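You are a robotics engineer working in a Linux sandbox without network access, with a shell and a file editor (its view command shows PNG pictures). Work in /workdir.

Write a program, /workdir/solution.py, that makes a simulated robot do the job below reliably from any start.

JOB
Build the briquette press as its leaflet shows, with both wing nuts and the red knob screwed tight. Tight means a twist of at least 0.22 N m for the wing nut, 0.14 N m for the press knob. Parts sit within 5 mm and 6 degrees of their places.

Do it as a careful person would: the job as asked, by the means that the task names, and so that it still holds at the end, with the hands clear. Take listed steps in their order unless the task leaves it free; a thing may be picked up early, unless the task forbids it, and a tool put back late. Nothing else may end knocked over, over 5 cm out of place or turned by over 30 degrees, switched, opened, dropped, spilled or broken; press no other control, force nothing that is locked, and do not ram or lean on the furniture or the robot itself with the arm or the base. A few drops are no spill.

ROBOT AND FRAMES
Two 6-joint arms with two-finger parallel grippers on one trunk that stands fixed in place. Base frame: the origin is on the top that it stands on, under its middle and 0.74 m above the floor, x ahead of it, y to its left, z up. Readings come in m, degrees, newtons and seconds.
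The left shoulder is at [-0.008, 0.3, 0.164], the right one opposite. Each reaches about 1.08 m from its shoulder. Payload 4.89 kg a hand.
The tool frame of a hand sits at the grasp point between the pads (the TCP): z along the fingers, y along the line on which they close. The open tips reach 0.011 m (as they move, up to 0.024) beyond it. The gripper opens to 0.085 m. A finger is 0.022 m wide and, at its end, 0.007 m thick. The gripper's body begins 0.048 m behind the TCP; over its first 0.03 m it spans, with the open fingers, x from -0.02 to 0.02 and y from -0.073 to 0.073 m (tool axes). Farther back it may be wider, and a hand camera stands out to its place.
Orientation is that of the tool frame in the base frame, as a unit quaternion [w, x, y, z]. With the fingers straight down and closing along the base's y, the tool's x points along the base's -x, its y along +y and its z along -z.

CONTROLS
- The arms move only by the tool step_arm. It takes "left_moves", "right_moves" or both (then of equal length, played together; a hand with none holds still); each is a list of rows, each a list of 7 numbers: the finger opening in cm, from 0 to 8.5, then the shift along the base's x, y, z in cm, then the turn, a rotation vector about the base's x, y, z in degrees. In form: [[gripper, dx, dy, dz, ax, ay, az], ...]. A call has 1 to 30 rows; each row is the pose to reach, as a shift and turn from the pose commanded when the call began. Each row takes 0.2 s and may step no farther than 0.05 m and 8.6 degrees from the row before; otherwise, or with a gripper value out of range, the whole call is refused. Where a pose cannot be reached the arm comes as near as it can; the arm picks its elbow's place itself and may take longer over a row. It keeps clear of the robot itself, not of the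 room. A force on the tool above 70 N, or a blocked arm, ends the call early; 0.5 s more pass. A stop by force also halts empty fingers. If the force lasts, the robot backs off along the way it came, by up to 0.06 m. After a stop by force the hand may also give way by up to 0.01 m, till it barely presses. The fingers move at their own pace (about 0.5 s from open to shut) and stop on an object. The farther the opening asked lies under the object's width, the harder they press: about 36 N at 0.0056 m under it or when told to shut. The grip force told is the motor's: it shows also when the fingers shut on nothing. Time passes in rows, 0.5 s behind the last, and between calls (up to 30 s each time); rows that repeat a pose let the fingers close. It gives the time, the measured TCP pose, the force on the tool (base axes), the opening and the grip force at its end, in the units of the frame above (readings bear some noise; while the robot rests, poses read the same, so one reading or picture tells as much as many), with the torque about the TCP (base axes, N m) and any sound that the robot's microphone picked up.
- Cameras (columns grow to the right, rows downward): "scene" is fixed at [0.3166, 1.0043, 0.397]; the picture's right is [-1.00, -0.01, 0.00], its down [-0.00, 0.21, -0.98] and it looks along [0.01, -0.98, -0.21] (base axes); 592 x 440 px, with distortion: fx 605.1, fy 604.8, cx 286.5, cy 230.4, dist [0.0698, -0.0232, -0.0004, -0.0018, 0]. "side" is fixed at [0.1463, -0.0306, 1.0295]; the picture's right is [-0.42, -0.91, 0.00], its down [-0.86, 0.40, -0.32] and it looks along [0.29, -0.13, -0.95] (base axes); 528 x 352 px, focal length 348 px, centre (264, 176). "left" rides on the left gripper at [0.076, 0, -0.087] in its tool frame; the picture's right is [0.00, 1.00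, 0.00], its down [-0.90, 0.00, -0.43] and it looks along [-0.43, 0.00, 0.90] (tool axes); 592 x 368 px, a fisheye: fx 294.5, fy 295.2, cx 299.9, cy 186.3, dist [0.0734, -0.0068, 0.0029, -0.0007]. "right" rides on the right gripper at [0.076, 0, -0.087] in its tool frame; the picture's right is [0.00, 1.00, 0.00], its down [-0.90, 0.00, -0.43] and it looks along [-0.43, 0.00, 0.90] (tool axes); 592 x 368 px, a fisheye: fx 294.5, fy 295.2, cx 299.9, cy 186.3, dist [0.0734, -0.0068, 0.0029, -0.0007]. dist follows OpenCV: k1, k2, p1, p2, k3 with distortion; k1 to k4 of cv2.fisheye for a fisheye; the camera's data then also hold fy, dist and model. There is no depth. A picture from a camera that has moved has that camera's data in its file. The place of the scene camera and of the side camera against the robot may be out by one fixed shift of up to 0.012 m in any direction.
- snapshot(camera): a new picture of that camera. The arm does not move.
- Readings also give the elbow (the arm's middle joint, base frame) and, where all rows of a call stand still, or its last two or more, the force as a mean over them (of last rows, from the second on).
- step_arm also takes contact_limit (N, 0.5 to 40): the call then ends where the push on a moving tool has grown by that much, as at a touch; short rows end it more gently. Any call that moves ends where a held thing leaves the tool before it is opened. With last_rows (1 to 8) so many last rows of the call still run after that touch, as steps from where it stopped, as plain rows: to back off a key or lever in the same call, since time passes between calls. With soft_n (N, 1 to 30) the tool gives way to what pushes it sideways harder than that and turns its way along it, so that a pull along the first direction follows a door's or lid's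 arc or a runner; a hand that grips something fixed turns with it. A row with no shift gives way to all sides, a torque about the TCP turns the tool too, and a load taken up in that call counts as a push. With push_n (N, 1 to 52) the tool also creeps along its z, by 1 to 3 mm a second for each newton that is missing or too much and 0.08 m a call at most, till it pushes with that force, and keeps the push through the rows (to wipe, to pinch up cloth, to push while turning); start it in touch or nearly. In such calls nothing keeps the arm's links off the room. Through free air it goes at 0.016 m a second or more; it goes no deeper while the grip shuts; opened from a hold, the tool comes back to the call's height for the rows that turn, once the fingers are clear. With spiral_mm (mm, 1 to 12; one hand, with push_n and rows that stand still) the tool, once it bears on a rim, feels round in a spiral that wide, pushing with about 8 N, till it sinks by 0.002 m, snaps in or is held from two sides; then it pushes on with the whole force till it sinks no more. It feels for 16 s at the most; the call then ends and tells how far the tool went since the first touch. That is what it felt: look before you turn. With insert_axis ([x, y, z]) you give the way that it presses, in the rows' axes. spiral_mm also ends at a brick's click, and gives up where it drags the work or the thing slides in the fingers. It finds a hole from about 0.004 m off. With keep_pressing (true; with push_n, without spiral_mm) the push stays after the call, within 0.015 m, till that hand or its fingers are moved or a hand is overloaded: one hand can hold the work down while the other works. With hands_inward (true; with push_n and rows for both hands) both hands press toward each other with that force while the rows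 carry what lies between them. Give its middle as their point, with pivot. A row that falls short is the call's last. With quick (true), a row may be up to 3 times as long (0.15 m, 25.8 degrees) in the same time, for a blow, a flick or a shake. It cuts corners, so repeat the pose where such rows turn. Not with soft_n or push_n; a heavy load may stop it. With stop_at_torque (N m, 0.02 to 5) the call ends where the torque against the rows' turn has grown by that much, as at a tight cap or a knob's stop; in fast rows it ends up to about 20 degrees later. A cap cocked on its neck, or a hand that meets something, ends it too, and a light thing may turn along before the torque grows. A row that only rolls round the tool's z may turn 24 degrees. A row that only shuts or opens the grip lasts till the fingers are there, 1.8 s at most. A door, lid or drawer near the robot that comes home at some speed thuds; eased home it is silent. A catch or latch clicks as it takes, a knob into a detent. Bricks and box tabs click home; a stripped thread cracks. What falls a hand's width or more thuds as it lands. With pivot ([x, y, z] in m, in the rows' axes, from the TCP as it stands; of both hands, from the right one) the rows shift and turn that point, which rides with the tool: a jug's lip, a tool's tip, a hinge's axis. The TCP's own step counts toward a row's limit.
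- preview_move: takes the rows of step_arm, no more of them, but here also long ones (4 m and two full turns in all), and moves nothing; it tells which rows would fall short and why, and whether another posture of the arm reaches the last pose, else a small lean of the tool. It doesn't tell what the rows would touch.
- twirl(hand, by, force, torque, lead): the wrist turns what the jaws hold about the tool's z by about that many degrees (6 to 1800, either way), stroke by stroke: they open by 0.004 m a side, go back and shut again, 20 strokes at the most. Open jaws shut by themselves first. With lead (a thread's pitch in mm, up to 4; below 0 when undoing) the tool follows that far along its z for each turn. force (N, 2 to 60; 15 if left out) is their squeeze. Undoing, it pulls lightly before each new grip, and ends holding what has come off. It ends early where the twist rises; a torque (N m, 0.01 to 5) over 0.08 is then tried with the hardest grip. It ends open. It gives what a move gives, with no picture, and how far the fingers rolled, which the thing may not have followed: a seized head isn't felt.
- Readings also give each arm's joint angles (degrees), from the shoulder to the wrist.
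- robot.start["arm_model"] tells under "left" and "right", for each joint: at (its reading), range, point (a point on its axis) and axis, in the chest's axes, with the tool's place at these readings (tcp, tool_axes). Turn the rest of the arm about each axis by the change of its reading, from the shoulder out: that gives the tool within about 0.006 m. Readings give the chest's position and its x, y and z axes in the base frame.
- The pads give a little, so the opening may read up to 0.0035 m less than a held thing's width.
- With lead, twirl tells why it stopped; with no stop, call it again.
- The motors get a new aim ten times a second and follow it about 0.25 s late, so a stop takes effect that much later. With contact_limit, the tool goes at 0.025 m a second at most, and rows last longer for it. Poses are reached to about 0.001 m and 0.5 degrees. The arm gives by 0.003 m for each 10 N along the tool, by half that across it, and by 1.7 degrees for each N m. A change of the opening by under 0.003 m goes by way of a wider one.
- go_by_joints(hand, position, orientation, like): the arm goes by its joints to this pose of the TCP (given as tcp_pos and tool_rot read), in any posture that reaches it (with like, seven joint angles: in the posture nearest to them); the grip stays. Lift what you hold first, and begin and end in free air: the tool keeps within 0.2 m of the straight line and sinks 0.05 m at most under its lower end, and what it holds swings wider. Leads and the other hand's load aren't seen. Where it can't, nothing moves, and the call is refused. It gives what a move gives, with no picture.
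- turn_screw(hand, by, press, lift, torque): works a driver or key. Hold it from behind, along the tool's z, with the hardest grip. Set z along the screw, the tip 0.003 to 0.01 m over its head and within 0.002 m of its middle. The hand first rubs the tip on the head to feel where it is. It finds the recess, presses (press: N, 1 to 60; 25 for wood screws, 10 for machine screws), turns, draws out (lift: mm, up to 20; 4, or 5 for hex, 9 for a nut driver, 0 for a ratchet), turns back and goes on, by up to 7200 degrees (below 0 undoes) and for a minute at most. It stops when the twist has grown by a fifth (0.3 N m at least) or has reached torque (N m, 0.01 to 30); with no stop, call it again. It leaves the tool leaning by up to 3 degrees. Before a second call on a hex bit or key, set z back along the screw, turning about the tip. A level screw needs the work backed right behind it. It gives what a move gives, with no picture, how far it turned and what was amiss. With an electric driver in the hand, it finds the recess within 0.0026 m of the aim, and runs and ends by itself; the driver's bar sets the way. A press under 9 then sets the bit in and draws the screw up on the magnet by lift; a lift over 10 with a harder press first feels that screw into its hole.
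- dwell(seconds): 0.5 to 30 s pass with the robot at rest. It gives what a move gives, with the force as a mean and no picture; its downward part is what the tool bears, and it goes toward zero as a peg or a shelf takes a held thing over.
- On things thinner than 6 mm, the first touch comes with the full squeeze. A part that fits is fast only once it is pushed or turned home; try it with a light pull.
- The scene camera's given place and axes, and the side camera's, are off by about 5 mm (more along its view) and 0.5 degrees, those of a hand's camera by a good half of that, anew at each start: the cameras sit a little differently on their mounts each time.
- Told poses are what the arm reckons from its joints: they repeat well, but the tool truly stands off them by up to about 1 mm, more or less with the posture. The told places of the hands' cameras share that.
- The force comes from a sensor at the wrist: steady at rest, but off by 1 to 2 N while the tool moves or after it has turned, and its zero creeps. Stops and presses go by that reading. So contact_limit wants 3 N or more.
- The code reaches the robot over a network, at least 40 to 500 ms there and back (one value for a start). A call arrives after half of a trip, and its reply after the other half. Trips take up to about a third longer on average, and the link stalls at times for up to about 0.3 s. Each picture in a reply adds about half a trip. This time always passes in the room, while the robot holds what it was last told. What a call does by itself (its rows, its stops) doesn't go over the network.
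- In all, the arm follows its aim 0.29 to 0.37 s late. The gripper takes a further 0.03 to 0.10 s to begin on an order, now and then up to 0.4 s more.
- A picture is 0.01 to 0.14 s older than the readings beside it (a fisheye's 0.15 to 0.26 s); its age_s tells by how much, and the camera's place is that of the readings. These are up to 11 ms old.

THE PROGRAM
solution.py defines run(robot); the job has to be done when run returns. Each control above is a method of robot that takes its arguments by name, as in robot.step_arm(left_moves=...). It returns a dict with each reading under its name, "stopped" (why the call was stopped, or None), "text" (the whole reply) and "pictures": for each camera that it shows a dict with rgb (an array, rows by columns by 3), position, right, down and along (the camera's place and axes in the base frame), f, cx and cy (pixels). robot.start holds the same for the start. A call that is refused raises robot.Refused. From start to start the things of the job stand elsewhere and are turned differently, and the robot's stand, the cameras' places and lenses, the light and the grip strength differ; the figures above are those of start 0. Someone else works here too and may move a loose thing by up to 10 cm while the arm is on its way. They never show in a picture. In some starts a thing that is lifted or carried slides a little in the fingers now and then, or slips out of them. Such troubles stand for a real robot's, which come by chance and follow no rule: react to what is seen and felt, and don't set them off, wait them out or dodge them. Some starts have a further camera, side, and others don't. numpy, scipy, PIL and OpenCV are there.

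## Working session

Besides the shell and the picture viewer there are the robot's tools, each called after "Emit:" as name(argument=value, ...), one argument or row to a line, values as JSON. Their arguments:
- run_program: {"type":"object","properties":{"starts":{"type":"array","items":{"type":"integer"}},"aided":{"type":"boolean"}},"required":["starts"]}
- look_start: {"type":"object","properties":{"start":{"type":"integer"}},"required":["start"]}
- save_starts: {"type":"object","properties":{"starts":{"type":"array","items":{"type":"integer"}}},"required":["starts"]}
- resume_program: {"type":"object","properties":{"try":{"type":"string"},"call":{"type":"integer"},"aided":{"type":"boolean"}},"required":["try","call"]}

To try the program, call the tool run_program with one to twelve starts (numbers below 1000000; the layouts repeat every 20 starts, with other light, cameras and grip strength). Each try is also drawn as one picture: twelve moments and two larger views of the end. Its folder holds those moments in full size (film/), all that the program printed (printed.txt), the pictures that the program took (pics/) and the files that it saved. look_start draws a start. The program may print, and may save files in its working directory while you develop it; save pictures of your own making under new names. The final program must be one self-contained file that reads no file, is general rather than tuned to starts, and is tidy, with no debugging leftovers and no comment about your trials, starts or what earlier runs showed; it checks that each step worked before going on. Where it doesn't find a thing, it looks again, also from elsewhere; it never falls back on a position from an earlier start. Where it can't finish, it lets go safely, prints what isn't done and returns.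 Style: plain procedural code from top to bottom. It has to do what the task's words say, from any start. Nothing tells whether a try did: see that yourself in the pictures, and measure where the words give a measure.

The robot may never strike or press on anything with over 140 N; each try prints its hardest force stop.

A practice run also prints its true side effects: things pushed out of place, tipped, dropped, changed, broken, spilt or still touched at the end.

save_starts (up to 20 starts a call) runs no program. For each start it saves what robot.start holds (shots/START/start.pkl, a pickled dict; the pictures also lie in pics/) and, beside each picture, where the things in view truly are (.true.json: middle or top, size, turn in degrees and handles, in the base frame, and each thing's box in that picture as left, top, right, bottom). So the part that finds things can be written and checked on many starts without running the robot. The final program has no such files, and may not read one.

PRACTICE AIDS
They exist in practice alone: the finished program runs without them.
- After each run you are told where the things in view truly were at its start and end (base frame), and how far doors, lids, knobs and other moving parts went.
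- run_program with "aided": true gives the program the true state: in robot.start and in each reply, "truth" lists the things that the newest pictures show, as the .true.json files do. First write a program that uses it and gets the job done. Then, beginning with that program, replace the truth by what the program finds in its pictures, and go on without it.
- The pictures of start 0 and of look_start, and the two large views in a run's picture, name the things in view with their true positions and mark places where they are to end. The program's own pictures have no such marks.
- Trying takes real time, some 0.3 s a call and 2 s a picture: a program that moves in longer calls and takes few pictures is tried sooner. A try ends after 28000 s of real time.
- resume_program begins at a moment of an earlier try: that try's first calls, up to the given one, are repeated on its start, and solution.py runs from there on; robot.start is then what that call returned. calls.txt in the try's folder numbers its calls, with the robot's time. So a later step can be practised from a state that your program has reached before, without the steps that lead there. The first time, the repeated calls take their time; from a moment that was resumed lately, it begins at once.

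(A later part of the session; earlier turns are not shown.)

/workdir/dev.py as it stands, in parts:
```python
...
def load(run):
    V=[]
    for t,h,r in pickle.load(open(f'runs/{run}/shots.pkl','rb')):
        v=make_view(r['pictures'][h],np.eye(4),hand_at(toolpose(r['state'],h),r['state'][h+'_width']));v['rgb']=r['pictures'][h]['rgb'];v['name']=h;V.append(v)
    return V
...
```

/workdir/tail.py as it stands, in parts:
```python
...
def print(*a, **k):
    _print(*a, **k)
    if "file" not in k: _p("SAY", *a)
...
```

```bash
cd /workdir && for s in 15 8; do echo == $s; grep -B5 -A8 "disc: the fingers did not" runs/022_start$s/log.txt | cut -c1-200; done; echo == 13; awk '/PICK . nut/{c++} c>=2' runs/022_start13/log.txt | cut -c1-200
```

```text
== 15
[91 160]   base True 1.12 [ 0.1 -0.1 -0. ]
[91 160]   seated 1 1.12 [-0.2 -0.1  0.   0.   0.   0. ] truth-est [-1.9  1.  -0.1] tilt 0
[93 160] PICK r disc [199.  41.   8.] tilt 0 lean 0 cost 8.1 w 36 -> [ 366. -170.   41.] 0/0
[95 167]   seen 1.20 [0.7 0.3 0.  0.  0.  0. ] truth-est [-1.6 -0.2 -0.1] tilt 0
[97 172]   down 0.3  [0.0, -0.7, -0.1]
[98 174] SAY Trouble with a disc: the fingers did not close on it.
[106 190]   base True 1.12 [-0.5  0.1  0.1]
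[106 190]   seated 3 NO 0.00
[106 190]   seated 3 NO 0.00
[106 190]   fallen disc 3 cpu 4 [123.  25.   8.] tilt 0 e 43 lk 1.23 truth-est [-1.4  0.1 -0.1] tilt 0
[114 210]   fallen disc 4 cpu 6 [124.  25.   8.] tilt 0 e 61 lk 1.23 truth-est [-1.6  0.1 -0.1] tilt 0
[116 210] PICK r disc [232. 150.   8.] tilt 0 lean 0 cost 9.4 w 36 -> [ 366. -170.   41.] 0/0
[118 221]   seen 1.09 [ 0.2 -0.4  0.   0.   0.   0. ] truth-est [-1.5  0.4 -0.1] tilt 0
[120 226]   down -0.4  [0.5, -0.3, 0.0]
== 8
[77 139]   base True 1.07 [ 0.1 -0.2  0. ]
[77 139]   seated 1 1.38 [-0.1 -0.3  0.  -0.2  0.1 -0. ] truth-est [-1.9 -0.7 -0. ] tilt 0
[79 139] PICK r disc [355.  61.   8.] tilt 0 lean 0 cost 8.2 w 36 -> [ 399. -215.   41.] 0/0
[81 147]   seen 1.16 [0.1 0.1 0.  0.  0.  0. ] truth-est [-1.1 -0.6 -0.1] tilt 0
[83 153]   down -0.2  [-0.1, 0.5, 0.0]
[84 155] SAY Trouble with a disc: the fingers did not close on it.
[92 174]   base True 1.13 [-0.2  0.2 -0. ]
[92 174]   seated 3 NO 0.00
[92 174]   seated 3 NO 0.00
[92 174]   seated 3 NO 0.00
[92 174]   fallen disc 3 cpu 5 [283.   1.   8.] tilt 0 e 46 lk 1.23 truth-est [-0.3 -0.4 -0.1] tilt 0
[100 195]   fallen disc 4 cpu 5 [284.   2.   8.] tilt 0 e 53 lk 1.24 truth-est [-0.6 -0.7 -0.1] tilt 0
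[102 195] PICK r disc [284.   2.   8.] tilt 0 lean 0 cost 8.4 w 36 -> [ 399. -215.   41.] 0/0
[104 208]   seen 1.20 [0.6 0.2 0.  0.  0.  0. ] truth-est [-1.2 -0.9 -0.1] tilt 0
== 13
[219 437] PICK l nut [ 192. -310.   13.] tilt 0 lean 0 cost 7.9 w 18 -> [387. -24. 120.] 0/0
[221 443]   seen 1.26 [ 0.9 -1.   0.   0.   0.  -0.8] truth-est [-0.5 -0.2 -0.1] tilt 0
[223 448]   down -0.7  [0.1, -0.7, 0.2]
[224 449] picked True w 18.0
[226 455]   in hand 0.70 [-0.3  0.1 -0.1  0.  -0.1 -0. ] truth-est [-0.5 -0.1  0.3] tilt 0
[226 455]   base True 1.13 [0.5 0.1 0.1]
[228 459]   down 3.1 stop [0.5, -0.3, 0.9]
[231 463]   thread True -0.4
[279 563]    ! step_arm stopped in row 8 (left hand): the torque grew by the amount asked {}
[293 579]   tighten False [-0.01, 0.0, 0.16, 0.18, 0.18, 0.23, 0.25, 0.3, 0.28, 0.24, 0.23, 0.21, 0.16, 0.12] z 124.7
[297 586]    ! step_arm stopped in row 3 (left hand): the torque grew by the amount asked {}
[302 591]   tighten True [0.0, 0.0, 0.27, 0.38, 0.46] z 124.9
[305 594]   base True 1.12 [ 0.7  0.1 -0.1]
[305 594]   seated 1 1.33 [ 0.2  0.3  0.   0.   0.  17.2] truth-est [-0.1 -1.2 -0.1] tilt 0
[307 594] PICK l nut [ 417. -378.   13.] tilt 0 lean 30 cost 9.2 w 18 -> [ 408. -388.   13.] 0/30
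[309 602]   seen 1.34 [-0.9  1.1  0.   0.   0.   0. ] truth-est [-30.3 352.7  99. ] tilt 0
[311 608]   down 0.0  [-0.3, 0.1, -0.2]
[312 609] picked True w 16.8
[314 611]   in hand 0.88 [-0.4 -0.1  0.1  0.   0.4  0. ] truth-est [-23.3 363.9  69.1] tilt 0
[316 614]   down 3.1 stop [-0.1, -0.2, 0.9]
[320 617] PICK l nut [ 408. -388.   13.] tilt 0 lean 30 cost 7.0 w 18 -> [ 408. -388.   13.] 0/30
[322 622]   seen 1.27 [-0.6  0.3  0.   0.   0.  -5.2] truth-est [-21.7 363.4  99. ] tilt 0
[324 628]   down -0.1  [0.1, 0.0, 0.4]
[325 629] picked True w 16.8
[327 630]   in hand 0.87 [-0.5 -0.  -0.3  0.  -0.1 -0. ] truth-est [-22.  363.9  68. ] tilt 0
[329 634]   down 3.0 stop [0.2, -0.4, 1.1]
[333 637] PICK l nut [ 408. -388.   13.] tilt 0 lean 30 cost 7.0 w 18 -> [ 408. -388.   13.] 0/30
[335 643]   seen 1.24 [ 0.5 -0.   0.   0.   0.  -3.4] truth-est [-22.4 364.3  99. ] tilt 0
[337 649]   down -0.1  [0.0, 0.2, 0.1]
[338 650] picked True w 17.2
[340 652]   in hand 1.20 [-0.2  0.7 -0.2  0.   0.2 -0. ] truth-est [-22.  362.8  68.6] tilt 0
[342 655]   down 3.1 stop [0.5, -0.2, 1.0]
[346 659] PICK l nut [ 408. -388.   13.] tilt 0 lean 30 cost 7.0 w 18 -> [ 408. -388.   13.] 0/30
[348 664]   seen 1.24 [-0.2 -0.1  0.   0.   0.  -5.9] truth-est [-21.8 364.   99. ] tilt 0
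[350 670]   down -0.2  [-0.3, 0.2, -0.1]
[351 671] picked True w 16.8
[353 673]   in hand 0.82 [-0.6 -0.1  0.1  0.   0.2  0. ] truth-est [-22.6 364.   69.1] tilt 0
[355 677]   down 3.0 stop [0.3, -0.4, 1.4]
[359 680] PICK l nut [ 408. -388.   13.] tilt 0 lean 30 cost 7.0 w 18 -> [ 408. -388.   13.] 0/30
[361 685]   seen 1.21 [-0.3  0.9  0.   0.   0.  -4.8] truth-est [-22.2 363.1  99. ] tilt 0
[363 691]   down -0.2  [-0.2, 0.1, -0.1]
[364 692] picked True w 16.8
[366 694]   in hand 0.82 [-0.5 -0.   0.1  0.   0.3  0. ] truth-est [-22.2 363.8  68.4] tilt 0
[368 697]   down 3.2 stop [0.3, -0.4, 1.0]
[372 700] PICK l nut [ 408. -388.   13.] tilt 0 lean 30 cost 7.0 w 18 -> [ 408. -388.   13.] 0/30
[374 706]   seen 1.22 [-0.1  0.3  0.   0.   0.  -4.3] truth-est [-22.1 363.7  99. ] tilt 0
[376 712]   down -0.4  [0.0, 0.4, 0.0]
[377 713] picked True w 17.2
[379 715]   in hand 1.21 [-0.3  0.5  0.   0.   0.2  0. ] truth-est [-22.  363.5  68.9] tilt 0
[381 718]   down 3.3 stop [0.2, -0.2, 1.2]
[385 721] PICK l nut [ 408. -388.   13.] tilt 0 lean 30 cost 7.0 w 18 -> [ 408. -388.   13.] 0/30
[387 727]   seen 1.22 [ 0.3  0.   0.   0.   0.  -4.2] truth-est [-22.2 364.1  99. ] tilt 0
[389 732]   down -0.2  [-0.3, -0.1, -0.1]
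[390 734] picked True w 17.2
[392 735]   in hand 1.18 [-0.3  0.4  0.1 -0.   0.1  0. ] truth-est [-22.3 363.1  68.3] tilt 0
[394 739]   down 2.9 stop [-0.3, 0.0, 0.5]
[398 742] PICK l nut [ 408. -388.   13.] tilt 0 lean 30 cost 7.0 w 18 -> [ 408. -388.   13.] 0/30
[400 748]   seen 1.24 [-0.3  0.1  0.   0.   0.  -5.2] truth-est [-21.8 363.8  99. ] tilt 0
[402 753]   down 0.2  [0.2, -0.2, 0.3]
[403 754] picked True w 17.2
[405 756]   in hand 1.17 [-0.3  0.5 -0.8 -0.   0.1  0. ] truth-est [-22.3 364.   68.8] tilt 0
[407 760]   down 3.2 stop [0.4, -0.3, 1.3]
[411 763] PICK l nut [ 408. -388.   13.] tilt 0 lean 30 cost 7.0 w 18 -> [ 408. -388.   13.] 0/30
[413 768]   seen 1.24 [ 0.9 -0.2  0.   0.   0.  -5.4] truth-est [-22.7 364.6  99. ] tilt 0
[415 774]   down -0.6  [-0.3, -0.1, 0.2]
[416 775] picked True w 17.2
[418 777]   in hand 1.18 [-0.3  0.4 -0.4 -0.   0.2 -0. ] truth-est [-22.7 363.2  68.3] tilt 0
[420 780]   down 3.4 stop [0.0, -0.5, 0.6]
[424 783] PICK l nut [ 408. -388.   13.] tilt 0 lean 30 cost 7.0 w 18 -> [ 408. -388.   13.] 0/30
[426 789]   seen 1.24 [-0.4 -0.3  0.   0.   0.  -5.5] truth-est [-21.5 364.   99. ] tilt 0
[428 795]   down 0.0  [0.1, 0.2, 0.3]
[429 797] picked True w 16.8
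[431 799]   in hand 0.73 [-0.3 -0.2  0.1  0.   0.2  0. ] truth-est [-22.3 364.1  68.8] tilt 0
[433 802]   down 3.0 stop [0.5, -0.2, 0.9]
[437 805] PICK l nut [ 408. -388.   13.] tilt 0 lean 30 cost 7.0 w 18 -> [ 408. -388.   13.] 0/30
[439 811]   seen 1.25 [ 0.7  1.3  0.   0.   0.  -5. ] truth-est [-23.2 363.3  99. ] tilt 0
[441 816]   down -0.1  [0.3, 0.4, 0.0]
[442 818] picked True w 17.2
[444 819]   in hand 1.24 [-0.3  0.5 -0.2  0.   0.4 -0. ] truth-est [-22.9 363.7  68.5] tilt 0
[446 823]   down 3.1 stop [0.4, -0.3, 1.0]
[450 826] PICK l nut [ 408. -388.   13.] tilt 0 lean 30 cost 7.0 w 18 -> [ 408. -388.   13.] 0/30
[452 832]   seen 1.29 [-0.5 -0.1  0.   0.   0.  -4.7] truth-est [-21.5 363.8  99. ] tilt 0
[454 838]   down 0.0  [-0.1, -0.1, 0.0]
[455 839] picked True w 16.8
[457 840]   in hand 0.74 [-0.6 -0.3  0.3 -0.   0.2  0. ] truth-est [-22.5 364.3  68.7] tilt 0
[459 844]   down 3.1 stop [0.3, -0.6, 0.9]
[462 853] SAY Not fitted: nut, plunger, plunger, plunger, bar, knob
[462 853] SAY t 852.6 calls 462 cpu 121
```

```bash
cd /workdir && for s in 5 8; do echo == $s; awk '/PICK . nut/{c++} /PICK . plunger/{c=0} c>=1' runs/022_start$s/log.txt | cut -c1-200; done
```

```text
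== 5
[205 376] PICK l nut [ 220. -343.   13.] tilt 0 lean 0 cost 8.2 w 18 -> [368. -40. 120.] 0/0
[207 383]   seen 1.21 [-1.   1.8  0.   0.   0.   0.2] truth-est [ 0.6  0.4 -0. ] tilt 0
[209 388]   down -0.2  [0.1, 0.0, -0.2]
[210 389] picked True w 17.8
[212 395]   in hand 1.12 [-0.  -0.4  0.3 -0.   0.  -0. ] truth-est [-0.2  1.1  0.2] tilt 0
[212 395]   base True 1.10 [-1.2  0.5  0. ]
[214 398]   down 3.2 stop [0.2, -0.5, 0.6]
[217 403]   thread True -0.4
[265 515]    ! step_arm stopped in row 9 (left hand): the torque grew by the amount asked {}
[274 525]   tighten False [0.05, 0.06, 0.24, 0.26, 0.25, 0.14, 0.19, 0.14, 0.04] z 126.7
[278 531]    ! step_arm stopped in row 3 (left hand): the torque grew by the amount asked {}
[283 538]   tighten True [0.03, -0.07, 0.2, 0.33, 0.42] z 126.9
[286 540]   base True 0.00 [-0.5  0.3  0. ]
[286 540]   seated 1 1.30 [-0.1  0.4  0.   0.   0.  23.1] truth-est [ 0.8  1.  -0.1] tilt 0
[287 540]    ! preview_move  {'short': 'row 8, 9, 10 (row 8: joint 6 at its end (1 is at the shoulder)'}
[288 540]    ! preview_move  {'short': 'row 8, 9, 10 (row 8: joint 6 at its end (1 is at the shoulder)'}
[289 540]    ! preview_move  {'short': 'row 8, 9, 10, 11 (row 8: joint 6 at its end (1 is at the shoulder)'}
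[290 540]    ! preview_move  {'short': 'row 9, 10, 11 (row 9: joint 6 at its end (1 is at the shoulder)'}
[291 540]    ! preview_move  {'short': 'row 8, 9, 10 (row 8: joint 6 at its end (1 is at the shoulder)'}
[292 540]    ! preview_move  {'short': 'row 8, 9, 10 (row 8: joint 6 at its end (1 is at the shoulder)'}
[293 540]    ! preview_move  {'short': 'row 8, 9, 10, 11, 12, 13 (row 8: joint 6 at its end (1 is at the shoulder)'}
[294 540]    ! preview_move  {'short': 'row 8, 9, 10, 11, 12, 13 (row 8: joint 6 at its end (1 is at the shoulder)'}
[295 540]    ! preview_move  {'short': 'row 8, 9, 10, 11 (row 8: joint 6 at its end (1 is at the shoulder)'}
[296 540]    ! preview_move  {'short': 'row 9, 10, 11 (row 9: joint 6 at its end (1 is at the shoulder)'}
[297 540]    ! preview_move  {'short': 'row 9, 10, 11 (row 9: joint 6 at its end (1 is at the shoulder)'}
[298 540]    ! preview_move  {'short': 'row 9, 10, 11 (row 9: joint 6 at its end (1 is at the shoulder)'}
[299 540]    ! preview_move  {'short': 'row 8, 9, 10, 11, 12, 13 (row 8: joint 6 at its end (1 is at the shoulder)'}
[300 540]    ! preview_move  {'short': 'row 8, 9, 10, 11, 12, 13 (row 8: joint 6 at its end (1 is at the shoulder)'}
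[301 540]    ! preview_move  {'short': 'row 9, 10 (row 9: joint 6 at its end (1 is at the shoulder)'}
[302 540]    ! preview_move  {'short': 'row 8, 9 (row 8: joint 6 at its end (1 is at the shoulder)'}
[303 540]    ! preview_move  {'short': 'row 8, 9, 10, 11 (row 8: joint 6 at its end (1 is at the shoulder)'}
[304 540]    ! preview_move  {'short': 'row 9, 10, 11 (row 9: joint 6 at its end (1 is at the shoulder)'}
[305 540]    ! preview_move  {'short': 'row 9, 10 (row 9: joint 6 at its end (1 is at the shoulder)'}
[306 540]    ! preview_move  {'short': 'row 9, 10 (row 9: joint 6 at its end (1 is at the shoulder)'}
[310 585]    ! preview_move  {'short': "row 8 (row 8: the arm would meet the robot's body"}
[312 585]    ! preview_move  {'short': "row 8 (row 8: the arm would meet the robot's body"}
[313 585] SAY Trouble with a nut: there is no room to grip it.
[320 604]   base True 1.09 [ 1.7 -0.5  0.3]
[321 604]    ! preview_move  {'short': 'row 8, 9, 10, 11 (row 8: joint 6 at its end (1 is at the shoulder)'}
[323 604]    ! preview_move  {'short': 'row 9, 10, 11 (row 9: joint 6 at its end (1 is at the shoulder)'}
[324 604]    ! preview_move  {'short': 'row 9, 10 (row 9: joint 6 at its end (1 is at the shoulder)'}
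[326 604] PICK r nut [ 162. -347.   13.] tilt 0 lean 40 cost 19.2 w 42 -> [ 168. -148.   13.] 0/40
[328 616]   seen 1.24 [ 1.2  0.   0.   0.   0.  -0.2] truth-est [206.7 305.6  99. ] tilt 0
[330 621]   down -0.1  [1.0, 0.1, -0.1]
[331 623] SAY Trouble with a nut: the fingers did not close on it.
[339 643]   base True 1.14 [-0.1 -0.7 -0.2]
[339 643]   seated 3 NO 0.00
[339 643]   fallen nut 3 cpu 10 [ 218. -397.   13.] tilt 0 e 43 lk 1.24 truth-est [149.8 355.9  99. ] tilt 0
[347 670]   fallen nut 4 cpu 12 [ 218. -397.   13.] tilt 0 e 54 lk 1.25 truth-est [149.6 356.   99. ] tilt 0
[352 698] PICK l nut [ 218. -397.   13.] tilt 0 lean 0 cost 6.8 w 18 -> [ 392. -267.  120.] 0/0
[354 704]   seen 1.24 [-0.7  1.8  0.   0.   0.   0.2] truth-est [150.4 357.7  99. ] tilt 0
[356 710]   down -0.3  [-0.4, -0.5, 0.2]
[357 711] picked True w 17.8
[359 715]   in hand 1.18 [-0.1  0.1  0.1  0.   0.1  0. ] truth-est [-23.7 225.7 -40.8] tilt 0
[359 715]   base True 1.10 [-1.4  0.7 -0.1]
[361 719]   down 3.3 stop [0.8, -0.4, 0.1]
[364 723]   thread True -0.6
[412 833]    ! step_arm stopped in row 8 (left hand): the torque grew by the amount asked {}
[427 850]   tighten True [0.05, 0.06, 0.06, 0.1, 0.14, 0.17, 0.19, 0.22, 0.28, 0.31, 0.32, 0.44, 0.41, 0.47, 0.48] z 124.9
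[430 853]   base True 0.00 [-0.9  0.4 -0.1]
[430 853]   seated 1 1.34 [ 0.1 -0.1  0.   0.   0.  24.2] truth-est [-22.4 227.3  -0.1] tilt 0
== 8
[229 481] PICK l nut [ 207. -393.   13.] tilt 0 lean 0 cost 7.8 w 18 -> [393. -37. 120.] 0/0
[231 488]   seen 1.17 [ 1.7  1.4  0.   0.   0.  -1. ] truth-est [-57.9  91.7  -0.1] tilt 0
[233 494]   down -0.3  [0.2, 0.7, 1.2]
[234 495] picked True w 18.0
[236 502]   in hand 1.23 [-0.3 -0.   0.1 -0.  -0.1 -0. ] truth-est [-246.2 -264.8 -140. ] tilt 0
[236 502]   base True 0.98 [-0.6  0.9 -0.1]
[238 505]   down 3.7 stop [-0.4, -0.6, -0.5]
[241 509]   thread True -0.2
[293 619]    ! step_arm stopped in row 8 (left hand): the torque grew by the amount asked {}
[301 629]   tighten True [-0.02, -0.09, 0.04, 0.15, 0.22, 0.24, 0.35, 0.38] z 126.7
[304 633]   base True 1.17 [-0.6  0.3  0.1]
[304 633]   seated 1 1.04 [-0.2  0.4  0.   0.   0.  80.1] truth-est [-245.  -263.5  -99.1] tilt 0
[306 633] PICK l nut [ 148. -301.   13.] tilt 0 lean 10 cost 5.7 w 18 -> [ 144. -148.   13.] 0/10
[308 640]   seen 1.36 [ 1.6  1.4  0.   0.   0.  -2.6] truth-est [ 0.8 -0.3 -0.1] tilt 0
[310 645]    ! step_arm  {'m can': "row 16 (row 16: the arm would meet the robot's body"}
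[310 645]   down 10.6  [0.4, 0.5, 0.7]
[310 645] SAY Trouble with a nut: the fingers met something on the way down.
[320 677]   base True 1.15 [ 1.  -1.2  0.1]
[320 677]   seated 3 NO 0.00
[320 677]   fallen nut 3 cpu 9 [ 148. -301.   13.] tilt 0 e 32 lk 1.17 truth-est [-0.7 -0.8 -0.1] tilt 0
[328 703]   fallen nut 4 cpu 11 [ 148. -301.   13.] tilt 0 e 45 lk 1.17 truth-est [-0.6 -0.9 -0. ] tilt 0
[333 731] PICK l nut [ 148. -301.   13.] tilt 0 lean 20 cost 8.0 w 18 -> [ 144. -148.   13.] 0/20
[335 737]   seen 1.23 [0.9 2.3 0.  0.  0.  0.5] truth-est [ 1.3  0.7 -0. ] tilt 0
[337 743]   down 0.8  [-0.3, -0.4, -0.4]
[338 744] picked True w 17.2
[340 748]   in hand 0.98 [-0.5  0.   0.1  0.   0.1 -0. ] truth-est [0.4 0.6 0. ] tilt 0
[342 752]   down 2.5 stop [-0.2, -0.2, 0.5]
[346 755] PICK l nut [ 144. -148.   13.] tilt 0 lean 0 cost 5.7 w 18 -> [ 400. -265.  120.] 0/0
[348 761]   seen 1.29 [-0.2  0.2  0.   0.   0.  -4.2] truth-est [ 0.1 -0.3 -0.1] tilt 0
[350 767]   down -0.4  [-0.1, 0.5, -0.1]
[351 768] picked True w 18.0
[353 773]   in hand 1.15 [-0.6  0.5  0.6  0.   0.1 -0. ] truth-est [ 0.7 -0.4  0.7] tilt 1
[353 773]   base True 1.11 [-0.4  0.9  0. ]
[355 777]   down 3.0  [-0.1, -0.6, 4.8]
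[358 782]   thread True -0.9
[406 881]    ! step_arm stopped in row 3 (left hand): the torque grew by the amount asked {}
[416 893]   tighten True [-0.01, -0.01, 0.15, 0.23, 0.24, 0.29, 0.25, 0.35, 0.47, 0.43] z 125.7
[419 896]   base True 1.20 [-0.2  0.7  0.1]
[419 896]   seated 1 1.28 [ -0.3   0.8   0.    0.    0.  104.1] truth-est [ 0.7  0.1 -0.1] tilt 0
```

```bash
cd /workdir && python - <<'E'
import pickle,numpy as np
np.set_printoptions(suppress=True,precision=3,linewidth=200)
s=pickle.load(open('shots/0/start.pkl','rb'))
for h in ('left','right'):
    m=s['arm_model'][h]
    for k in m: print(h,k,np.array(m[k]).tolist())
L,C=pickle.load(open('runs/022_start5/log.pkl','rb'))
for n,k,kw,r in C:
    if n in (286,287,288,310): print(n,k,np.round(list(kw.values())[0][-1],1) if k!='snapshot' else '',r if k=='preview_move' else '')
E
cat t_plan.py; cat t_drop.py; cat ed.py
```

```text
left at [29.51, 22.08, 0.0, 64.71, 86.84, 89.99, 29.54]
left range [[-170.0, 170.0], [-95.0, 112.0], [0.0, 0.0], [2.0, 164.0], [-66.0, 273.0], [-170.0, 170.0], [-175.0, 175.0]]
left point [[0.06, 0.42, 0.0], [-0.008, 0.2999, 0.0], [-0.008, 0.2999, 0.0], [0.1956, 0.3352, 0.3939], [0.5362, 0.1424, 0.4158], [0.4737, 0.0319, 0.4158], [0.5607, -0.0174, 0.3159]]
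left axis [[0.0, 0.0, -1.0], [0.4926, 0.8703, 0.0], [0.0, 0.0, 0.0], [0.4926, 0.8703, 0.0], [-0.4926, -0.8703, 0.0], [0.8703, -0.4926, 0.0008], [-0.0006, 0.0006, 1.0]]
left slides [False, False, False, False, False, False, False]
left tcp [0.5608, -0.0175, 0.1738]
left tool_axes [[-1.0, -0.0005, -0.0006], [-0.0005, 1.0, -0.0006], [0.0006, -0.0006, -1.0]]
right at [-34.73, 1.41, 0.0, 96.56, 98.08, 90.07, -34.78]
right range [[-170.0, 170.0], [-95.0, 112.0], [0.0, 0.0], [2.0, 164.0], [-66.0, 273.0], [-170.0, 170.0], [-175.0, 175.0]]
right point [[0.06, -0.42, 0.0], [0.1386, -0.3066, 0.0], [0.1386, -0.3066, 0.0], [0.0726, -0.4202, 0.4249], [0.3916, -0.6413, 0.3706], [0.464, -0.537, 0.3706], [0.5462, -0.5941, 0.2708]]
right axis [[0.0, 0.0, 1.0], [0.5697, 0.8219, 0.0], [0.0, 0.0, 0.0], [0.5697, 0.8219, 0.0], [-0.5697, -0.8219, 0.0], [-0.8219, 0.5697, -0.002], [0.0009, -0.0021, -1.0]]
right slides [False, False, False, False, False, False, False]
right tcp [0.5464, -0.5944, 0.1287]
right tool_axes [[-1.0, -0.0008, -0.0009], [-0.0008, 1.0, -0.0021], [0.0009, -0.0021, -1.0]]
286 snapshot  
287 preview_move [  2.8 -20.5 -30.2 -14.5   3.6  12.3 140.9] {'stopped': None, 'left hand would fall short': 'row 8, 9, 10 (row 8: joint 6 at its end (1 is at the shoulder); short by 0.022 m and 153.0 degrees; another posture of the arm reaches the last pose)', 'truth': [{'name': 'press base', 'centre': [0.38, -0.155, 0.054], 'size': [0.27, 0.084, 0.108], 'yaw': -84.0, 'tilt': 0, 'foot_top_z': [0.0, 0.108]}, {'name': 'core pin', 'centre': [0.373, -0.091, 0.054], 'size': [0.01, 0.01, 0.1], 'yaw': -116.0, 'tilt': 0, 'foot_top_z': [0.004, 0.104]}, {'name': 'ejector disc', 'centre': [0.386, -0.219, 0.032], 'size': [0.036, 0.036, 0.016], 'yaw': -66.0, 'tilt': 0, 'foot_top_z': [0.024, 0.04]}, {'name':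 'press pipe', 'centre': [0.374, -0.091, 0.062], 'size': [0.041, 0.041, 0.075], 'yaw': -117.0, 'tilt': 0, 'foot_top_z': [0.024, 0.099]}, {'name': 'hollow plunger', 'centre': [0.396, -0.343, 0.056], 'size': [0.034, 0.034, 0.112], 'yaw': -87.0, 'tilt': 0, 'foot_top_z': [0.0, 0.112]}, {'name': 'core pin', 'centre': [0.38, -0.155, 0.054], 'size': [0.01, 0.01, 0.1], 'yaw': -114.0, 'tilt': 0, 'foot_top_z': [0.004, 0.104]}, {'name': 'ejector disc', 'centre': [0.373, -0.091, 0.032], 'size': [0.036, 0.036, 0.016], 'yaw': -145.0, 'tilt': 0, 'foot_top_z': [0.024, 0.04]}, {'name': 'press pipe', 'centre': [0.386, -0.219, 0.062], 'size': [0.041, 0.041, 0.075], 'yaw': -122.0, 'tilt': 0, 'foot_top_z': [0.024, 0.099]}, {'name': 'hollow plunger', 'centre': [0.403, -0.428, 0.056], 'size': [0.034, 0.034, 0.112], 'yaw': -79.0, 'tilt': 0, 'foot_top_z': [0.0, 0.112]}, {'name': 'core pin', 'centre': [0.386, -0.218, 0.054], 'size': [0.01, 0.01, 0.1], 'yaw': -124.0, 'tilt': 0, 'foot_top_z': [0.004, 0.104]}, {'name': 'ejector disc', 'centre': [0.38, -0.155, 0.032], 'size': [0.036, 0.036, 0.016], 'yaw': -134.0, 'tilt': 0, 'foot_top_z': [0.024, 0.04]}, {'name': 'press pipe', 'centre': [0.38, -0.155, 0.062], 'size': [0.041, 0.041, 0.075], 'yaw': -99.0, 'tilt': 0, 'foot_top_z': [0.024, 0.099]}, {'name': 'hollow plunger', 'centre': [0.509, -0.436, 0.056], 'size': [0.034, 0.034, 0.112], 'yaw': -62.0, 'tilt': 0, 'foot_top_z': [0.0, 0.112]}, {'name': 'guide plate', 'centre': [0.38, -0.154, 0.094], 'size': [0.264, 0.058, 0.01], 'yaw': -84.0, 'tilt': 0, 'foot_top_z': [0.089, 0.099]}, {'name': 'press bar', 'centre': [0.312, 0.091, 0.016], 'size': [0.176, 0.036, 0.031], 'yaw': 0.0, 'tilt': 0, 'foot_top_z': [0.0, 0.031]}, {'name': 'wing nut', 'centre': [0.368, -0.041, 0.112], 'size': [0.042, 0.018, 0.026], 'yaw':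 -61.0, 'tilt': 0, 'foot_top_z': [0.099, 0.125]}]}
288 preview_move [  2.8 -22.3 -10.3 -14.5   3.1  12.8 146.6] {'stopped': None, 'left hand would fall short': 'row 8, 9, 10 (row 8: joint 6 at its end (1 is at the shoulder); short by 0.015 m and 153.0 degrees; another posture of the arm reaches the last pose)', 'truth': [{'name': 'press base', 'centre': [0.38, -0.155, 0.054], 'size': [0.27, 0.084, 0.108], 'yaw': -84.0, 'tilt': 0, 'foot_top_z': [0.0, 0.108]}, {'name': 'core pin', 'centre': [0.373, -0.091, 0.054], 'size': [0.01, 0.01, 0.1], 'yaw': -116.0, 'tilt': 0, 'foot_top_z': [0.004, 0.104]}, {'name': 'ejector disc', 'centre': [0.386, -0.219, 0.032], 'size': [0.036, 0.036, 0.016], 'yaw': -66.0, 'tilt': 0, 'foot_top_z': [0.024, 0.04]}, {'name': 'press pipe', 'centre': [0.374, -0.091, 0.062], 'size': [0.041, 0.041, 0.075], 'yaw': -117.0, 'tilt': 0, 'foot_top_z': [0.024, 0.099]}, {'name': 'hollow plunger', 'centre': [0.396, -0.343, 0.056], 'size': [0.034, 0.034, 0.112], 'yaw': -87.0, 'tilt': 0, 'foot_top_z': [0.0, 0.112]}, {'name': 'core pin', 'centre': [0.38, -0.155, 0.054], 'size': [0.01, 0.01, 0.1], 'yaw': -114.0, 'tilt': 0, 'foot_top_z': [0.004, 0.104]}, {'name': 'ejector disc', 'centre': [0.373, -0.091, 0.032], 'size': [0.036, 0.036, 0.016], 'yaw': -145.0, 'tilt': 0, 'foot_top_z': [0.024, 0.04]}, {'name': 'press pipe', 'centre': [0.386, -0.219, 0.062], 'size': [0.041, 0.041, 0.075], 'yaw': -122.0, 'tilt': 0, 'foot_top_z': [0.024, 0.099]}, {'name': 'hollow plunger', 'centre': [0.403, -0.428, 0.056], 'size': [0.034, 0.034, 0.112], 'yaw': -79.0, 'tilt': 0, 'foot_top_z': [0.0, 0.112]}, {'name': 'core pin', 'centre': [0.386, -0.218, 0.054], 'size': [0.01, 0.01, 0.1], 'yaw': -124.0, 'tilt': 0, 'foot_top_z': [0.004, 0.104]}, {'name': 'ejector disc', 'centre': [0.38, -0.155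, 0.032], 'size': [0.036, 0.036, 0.016], 'yaw': -134.0, 'tilt': 0, 'foot_top_z': [0.024, 0.04]}, {'name': 'press pipe', 'centre': [0.38, -0.155, 0.062], 'size': [0.041, 0.041, 0.075], 'yaw': -99.0, 'tilt': 0, 'foot_top_z': [0.024, 0.099]}, {'name': 'hollow plunger', 'centre': [0.509, -0.436, 0.056], 'size': [0.034, 0.034, 0.112], 'yaw': -62.0, 'tilt': 0, 'foot_top_z': [0.0, 0.112]}, {'name': 'guide plate', 'centre': [0.38, -0.154, 0.094], 'size': [0.264, 0.058, 0.01], 'yaw': -84.0, 'tilt': 0, 'foot_top_z': [0.089, 0.099]}, {'name': 'press bar', 'centre': [0.312, 0.091, 0.016], 'size': [0.176, 0.036, 0.031], 'yaw': 0.0, 'tilt': 0, 'foot_top_z': [0.0, 0.031]}, {'name': 'wing nut', 'centre': [0.368, -0.041, 0.112], 'size': [0.042, 0.018, 0.026], 'yaw': -61.0, 'tilt': 0, 'foot_top_z': [0.099, 0.125]}]}
310 preview_move [   6.9  -37.3    7.8  -39.2  -32.6  -16.5 -122.3] {'stopped': None, 'right hand would fall short': "row 8 (row 8: the arm would meet the robot's body; short by 0.113 m and 0.0 degrees; another posture of the arm reaches the last pose)", 'truth': [{'name': 'press base', 'centre': [0.38, -0.155, 0.054], 'size': [0.27, 0.084, 0.108], 'yaw': -84.0, 'tilt': 0, 'foot_top_z': [0.0, 0.108]}, {'name': 'core pin', 'centre': [0.373, -0.091, 0.054], 'size': [0.01, 0.01, 0.1], 'yaw': -116.0, 'tilt': 0, 'foot_top_z': [0.004, 0.104]}, {'name': 'ejector disc', 'centre': [0.386, -0.219, 0.032], 'size': [0.036, 0.036, 0.016], 'yaw': -66.0, 'tilt': 0, 'foot_top_z': [0.024, 0.04]}, {'name': 'press pipe', 'centre': [0.374, -0.091, 0.062], 'size': [0.041, 0.041, 0.075], 'yaw': -117.0, 'tilt': 0, 'foot_top_z': [0.024, 0.099]}, {'name': 'hollow plunger', 'centre': [0.396, -0.343, 0.056], 'size': [0.034, 0.034, 0.112], 'yaw': -87.0, 'tilt': 0, 'foot_top_z': [0.0, 0.112]}, {'name': 'core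 pin', 'centre': [0.38, -0.155, 0.054], 'size': [0.01, 0.01, 0.1], 'yaw': -114.0, 'tilt': 0, 'foot_top_z': [0.004, 0.104]}, {'name': 'ejector disc', 'centre': [0.373, -0.091, 0.032], 'size': [0.036, 0.036, 0.016], 'yaw': -145.0, 'tilt': 0, 'foot_top_z': [0.024, 0.04]}, {'name': 'press pipe', 'centre': [0.386, -0.219, 0.062], 'size': [0.041, 0.041, 0.075], 'yaw': -122.0, 'tilt': 0, 'foot_top_z': [0.024, 0.099]}, {'name': 'hollow plunger', 'centre': [0.403, -0.428, 0.056], 'size': [0.034, 0.034, 0.112], 'yaw': -79.0, 'tilt': 0, 'foot_top_z': [0.0, 0.112]}, {'name': 'core pin', 'centre': [0.386, -0.218, 0.054], 'size': [0.01, 0.01, 0.1], 'yaw': -124.0, 'tilt': 0, 'foot_top_z': [0.004, 0.104]}, {'name': 'ejector disc', 'centre': [0.38, -0.155, 0.032], 'size': [0.036, 0.036, 0.016], 'yaw': -134.0, 'tilt': 0, 'foot_top_z': [0.024, 0.04]}, {'name': 'press pipe', 'centre': [0.38, -0.155, 0.062], 'size': [0.041, 0.041, 0.075], 'yaw': -99.0, 'tilt': 0, 'foot_top_z': [0.024, 0.099]}, {'name': 'hollow plunger', 'centre': [0.509, -0.436, 0.056], 'size': [0.034, 0.034, 0.112], 'yaw': -62.0, 'tilt': 0, 'foot_top_z': [0.0, 0.112]}, {'name': 'guide plate', 'centre': [0.38, -0.154, 0.094], 'size': [0.264, 0.058, 0.01], 'yaw': -84.0, 'tilt': 0, 'foot_top_z': [0.089, 0.099]}, {'name': 'press bar', 'centre': [0.312, 0.091, 0.016], 'size': [0.176, 0.036, 0.031], 'yaw': 0.0, 'tilt': 0, 'foot_top_z': [0.0, 0.031]}, {'name': 'wing nut', 'centre': [0.368, -0.041, 0.112], 'size': [0.042, 0.018, 0.026], 'yaw': -61.0, 'tilt': 0, 'foot_top_z': [0.099, 0.125]}]}
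from dev import *
import dev
class R: start=pickle.load(open('shots/0/start.pkl','rb'))
def world(s):
    import os
    if os.path.exists(f'v/full{s}.pkl'): W=pickle.load(open(f'v/full{s}.pkl','rb'));return [dict(t,seat=None,shape=SHAPES.get(t['kind'],dict(t['shape'],colour=None))) for t in W]
    V=load(f'008_start{s}');W=[new_thing(k,p) for k,p in pickle.load(open(f'v/world{s}.pkl','rb'))][:2]
    for h in('left','right'): fit([[w] for w in W],[v for v in V if v['name']==h],[],reaches=(9,7,5,3,2,1.5),camera_play=CAMERA_PLAY)
    W+=find_shelf(V)+[new_thing('rest',shift(z=-.012)@W[1]['pose'])];find_standing(V,W);W.append(find_clutter(V,W))
    pickle.dump(W,open(f'v/full{s}.pkl','wb'));return W
def use(p): h=p['hand'];h['parked']=False;h['other']['parked']=True;h['other']['tool']=parking_way(h['other'])[-1];h['tool']=shift(z=.1)@p['goal']@p['grasp']
def desc(p): return p['hand']['side'][0].upper()+'%.0f/%.0f'%(tilt_of(p['tool']@DOWN),tilt_of(p['goal']@p['grasp']@DOWN))+' c%.1f'%p['cost']

def ready(hand,seat,W,o,early=False):
    kind=seat['kind']
    for k in range(3):
        p=plan_for(hand,seat,loose(W,kind),W+[new_thing(x["kind"], place_of(x, W)) for x in open_seats(W) if early and x["entry"] < seat["entry"]])
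        if p and (not early or tilt_of(p['tool']@DOWN)<5):return p
        p=plan_shifting(hand,loose(W,kind),W)
        if not p:return
        o.append(f'[shift {kind} {desc(p)} w{p["width"]*1000:.0f} {(p["part"]["pose"][:2,3]*1000).round()}->{(p["goal"][:2,3]*1000).round()}]');p['part']['pose']=p['goal'];use(p)
if __name__=='__main__':
  for s in map(int,sys.argv[1:]):
    W=world(s);hand=new_hands(R);hand[0]['parked']=True;o=[];t0=time.process_time()
    while open_seats(W):
        seat=next_seat(W)
        kind=seat['kind']
        if kind=='plate':ready(hand,SEATS[-2],W,o,True)
        p=ready(hand,seat,W,o)
        if not p: o.append(kind+' FAIL');part=loose(W,kind)[0];part['pose']=place_of(seat,W);part['seat']=seat;continue
        if not desc(p).startswith('R0/0') or p['cost']>6: o.append(f'{kind[:3]} {desc(p).replace("0/0 ","")}')
        p['part']['pose']=p['goal']@shift(z=-STOP_SHORT.get(kind,0));p['part']['seat']=seat;use(p)
    print(s,len(W),'cpu %.0f'%(time.process_time()-t0),'|'.join(o),flush=True)
from t_plan import *
kinds=sys.argv[2:];seed0=int(sys.argv[1])
for seed in range(seed0,seed0+(1 if len(kinds)==1 else 8)):
  for kind in kinds:
    rng=np.random.default_rng([seed,len(kind)]);s=int(rng.choice([0,1,2,3,4,5,6,7,8,9,10,11,12,13,14,16,17,18,19]));W=world(s);hand=new_hands(R);hand[0]['parked']=True;o=[];t0=time.process_time()
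    idx=rng.choice([i for i,x in enumerate(SEATS) if x['kind']==kind])
    for i in range(idx):
        seat=next_seat(W);p=loose(W,seat['kind'])[0];p['pose']=place_of(seat,W);p['seat']=seat
        if i==8: loose(W,'bar')[0]['pose']=shift(.336,.116)
    seat=next_seat(W);part=loose(W,kind)[0];home=part['pose'][:3,3]*[1,1,0];W=without(W,*loose(W,kind)[1:])
    ways=[w for w in STANCES[kind][kind!='plate':] if (kind,w) not in (('bar',(90,90)),('bar',(180,0)))]
    while 1:
        at=home+rng.uniform(0,.7)*(place_of(seat,W)[:3,3]*[1,1,0]-home)+rng.normal(size=3)*[.05,.05,0]
        part['pose']=shift(*at)@turn(z=rng.uniform(0,360))@resting(kind,*ways[rng.integers(len(ways))])
        if gap(part,without(W,part))>0 and not overlaps(part,without(W,part)) and at[0]<shelf_edge(W) and at[1]>-.49:break
    o.append(f'{(middle_of(part)*1000).round()} t{tilt_of(part["pose"]):.0f}')
    for k in range(6):
        p=plan_for(hand,seat,[part],W)
        if p:o.append('FIT '+desc(p));break
        p=plan_shifting(hand,[part],W) or plan_dragging(hand,part,W)
        if not p:o.append('STUCK');break
        part['pose']=p['goal'];use(p);o.append(f'{"shift" if p["width"] else "drag"} {desc(p).split()[0]} w{p["width"]*1000:.0f}>{(middle_of(part)[:2]*1000).round()}t{tilt_of(part["pose"]):.0f}')
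    else:o.append('LOOP')
    print(seed,kind,s,'cpu %.0f'%(time.process_time()-t0),'|'.join(o),flush=True)
import glob
def sub(n,a,b):
    f=glob.glob(f'/workdir/src/{n}_*.py')[0] if isinstance(n,int) else n
    s=open(f).read();assert s.count(a)==1,(f,a,s.count(a));open(f,'w').write(s.replace(a,b))
def redef(n,name,new):
    import re
    f=glob.glob(f'/workdir/src/{n}_*.py')[0];s=open(f).read()
    m=re.search(r'^def %s\(.*?(?=\n\n\n|\n\Z)'%name,s,re.S|re.M);assert m,name
    open(f,'w').write(s[:m.start()]+new.strip('\n')+s[m.end():] if new.strip() else s[:m.start()-3]+s[m.end():])
```

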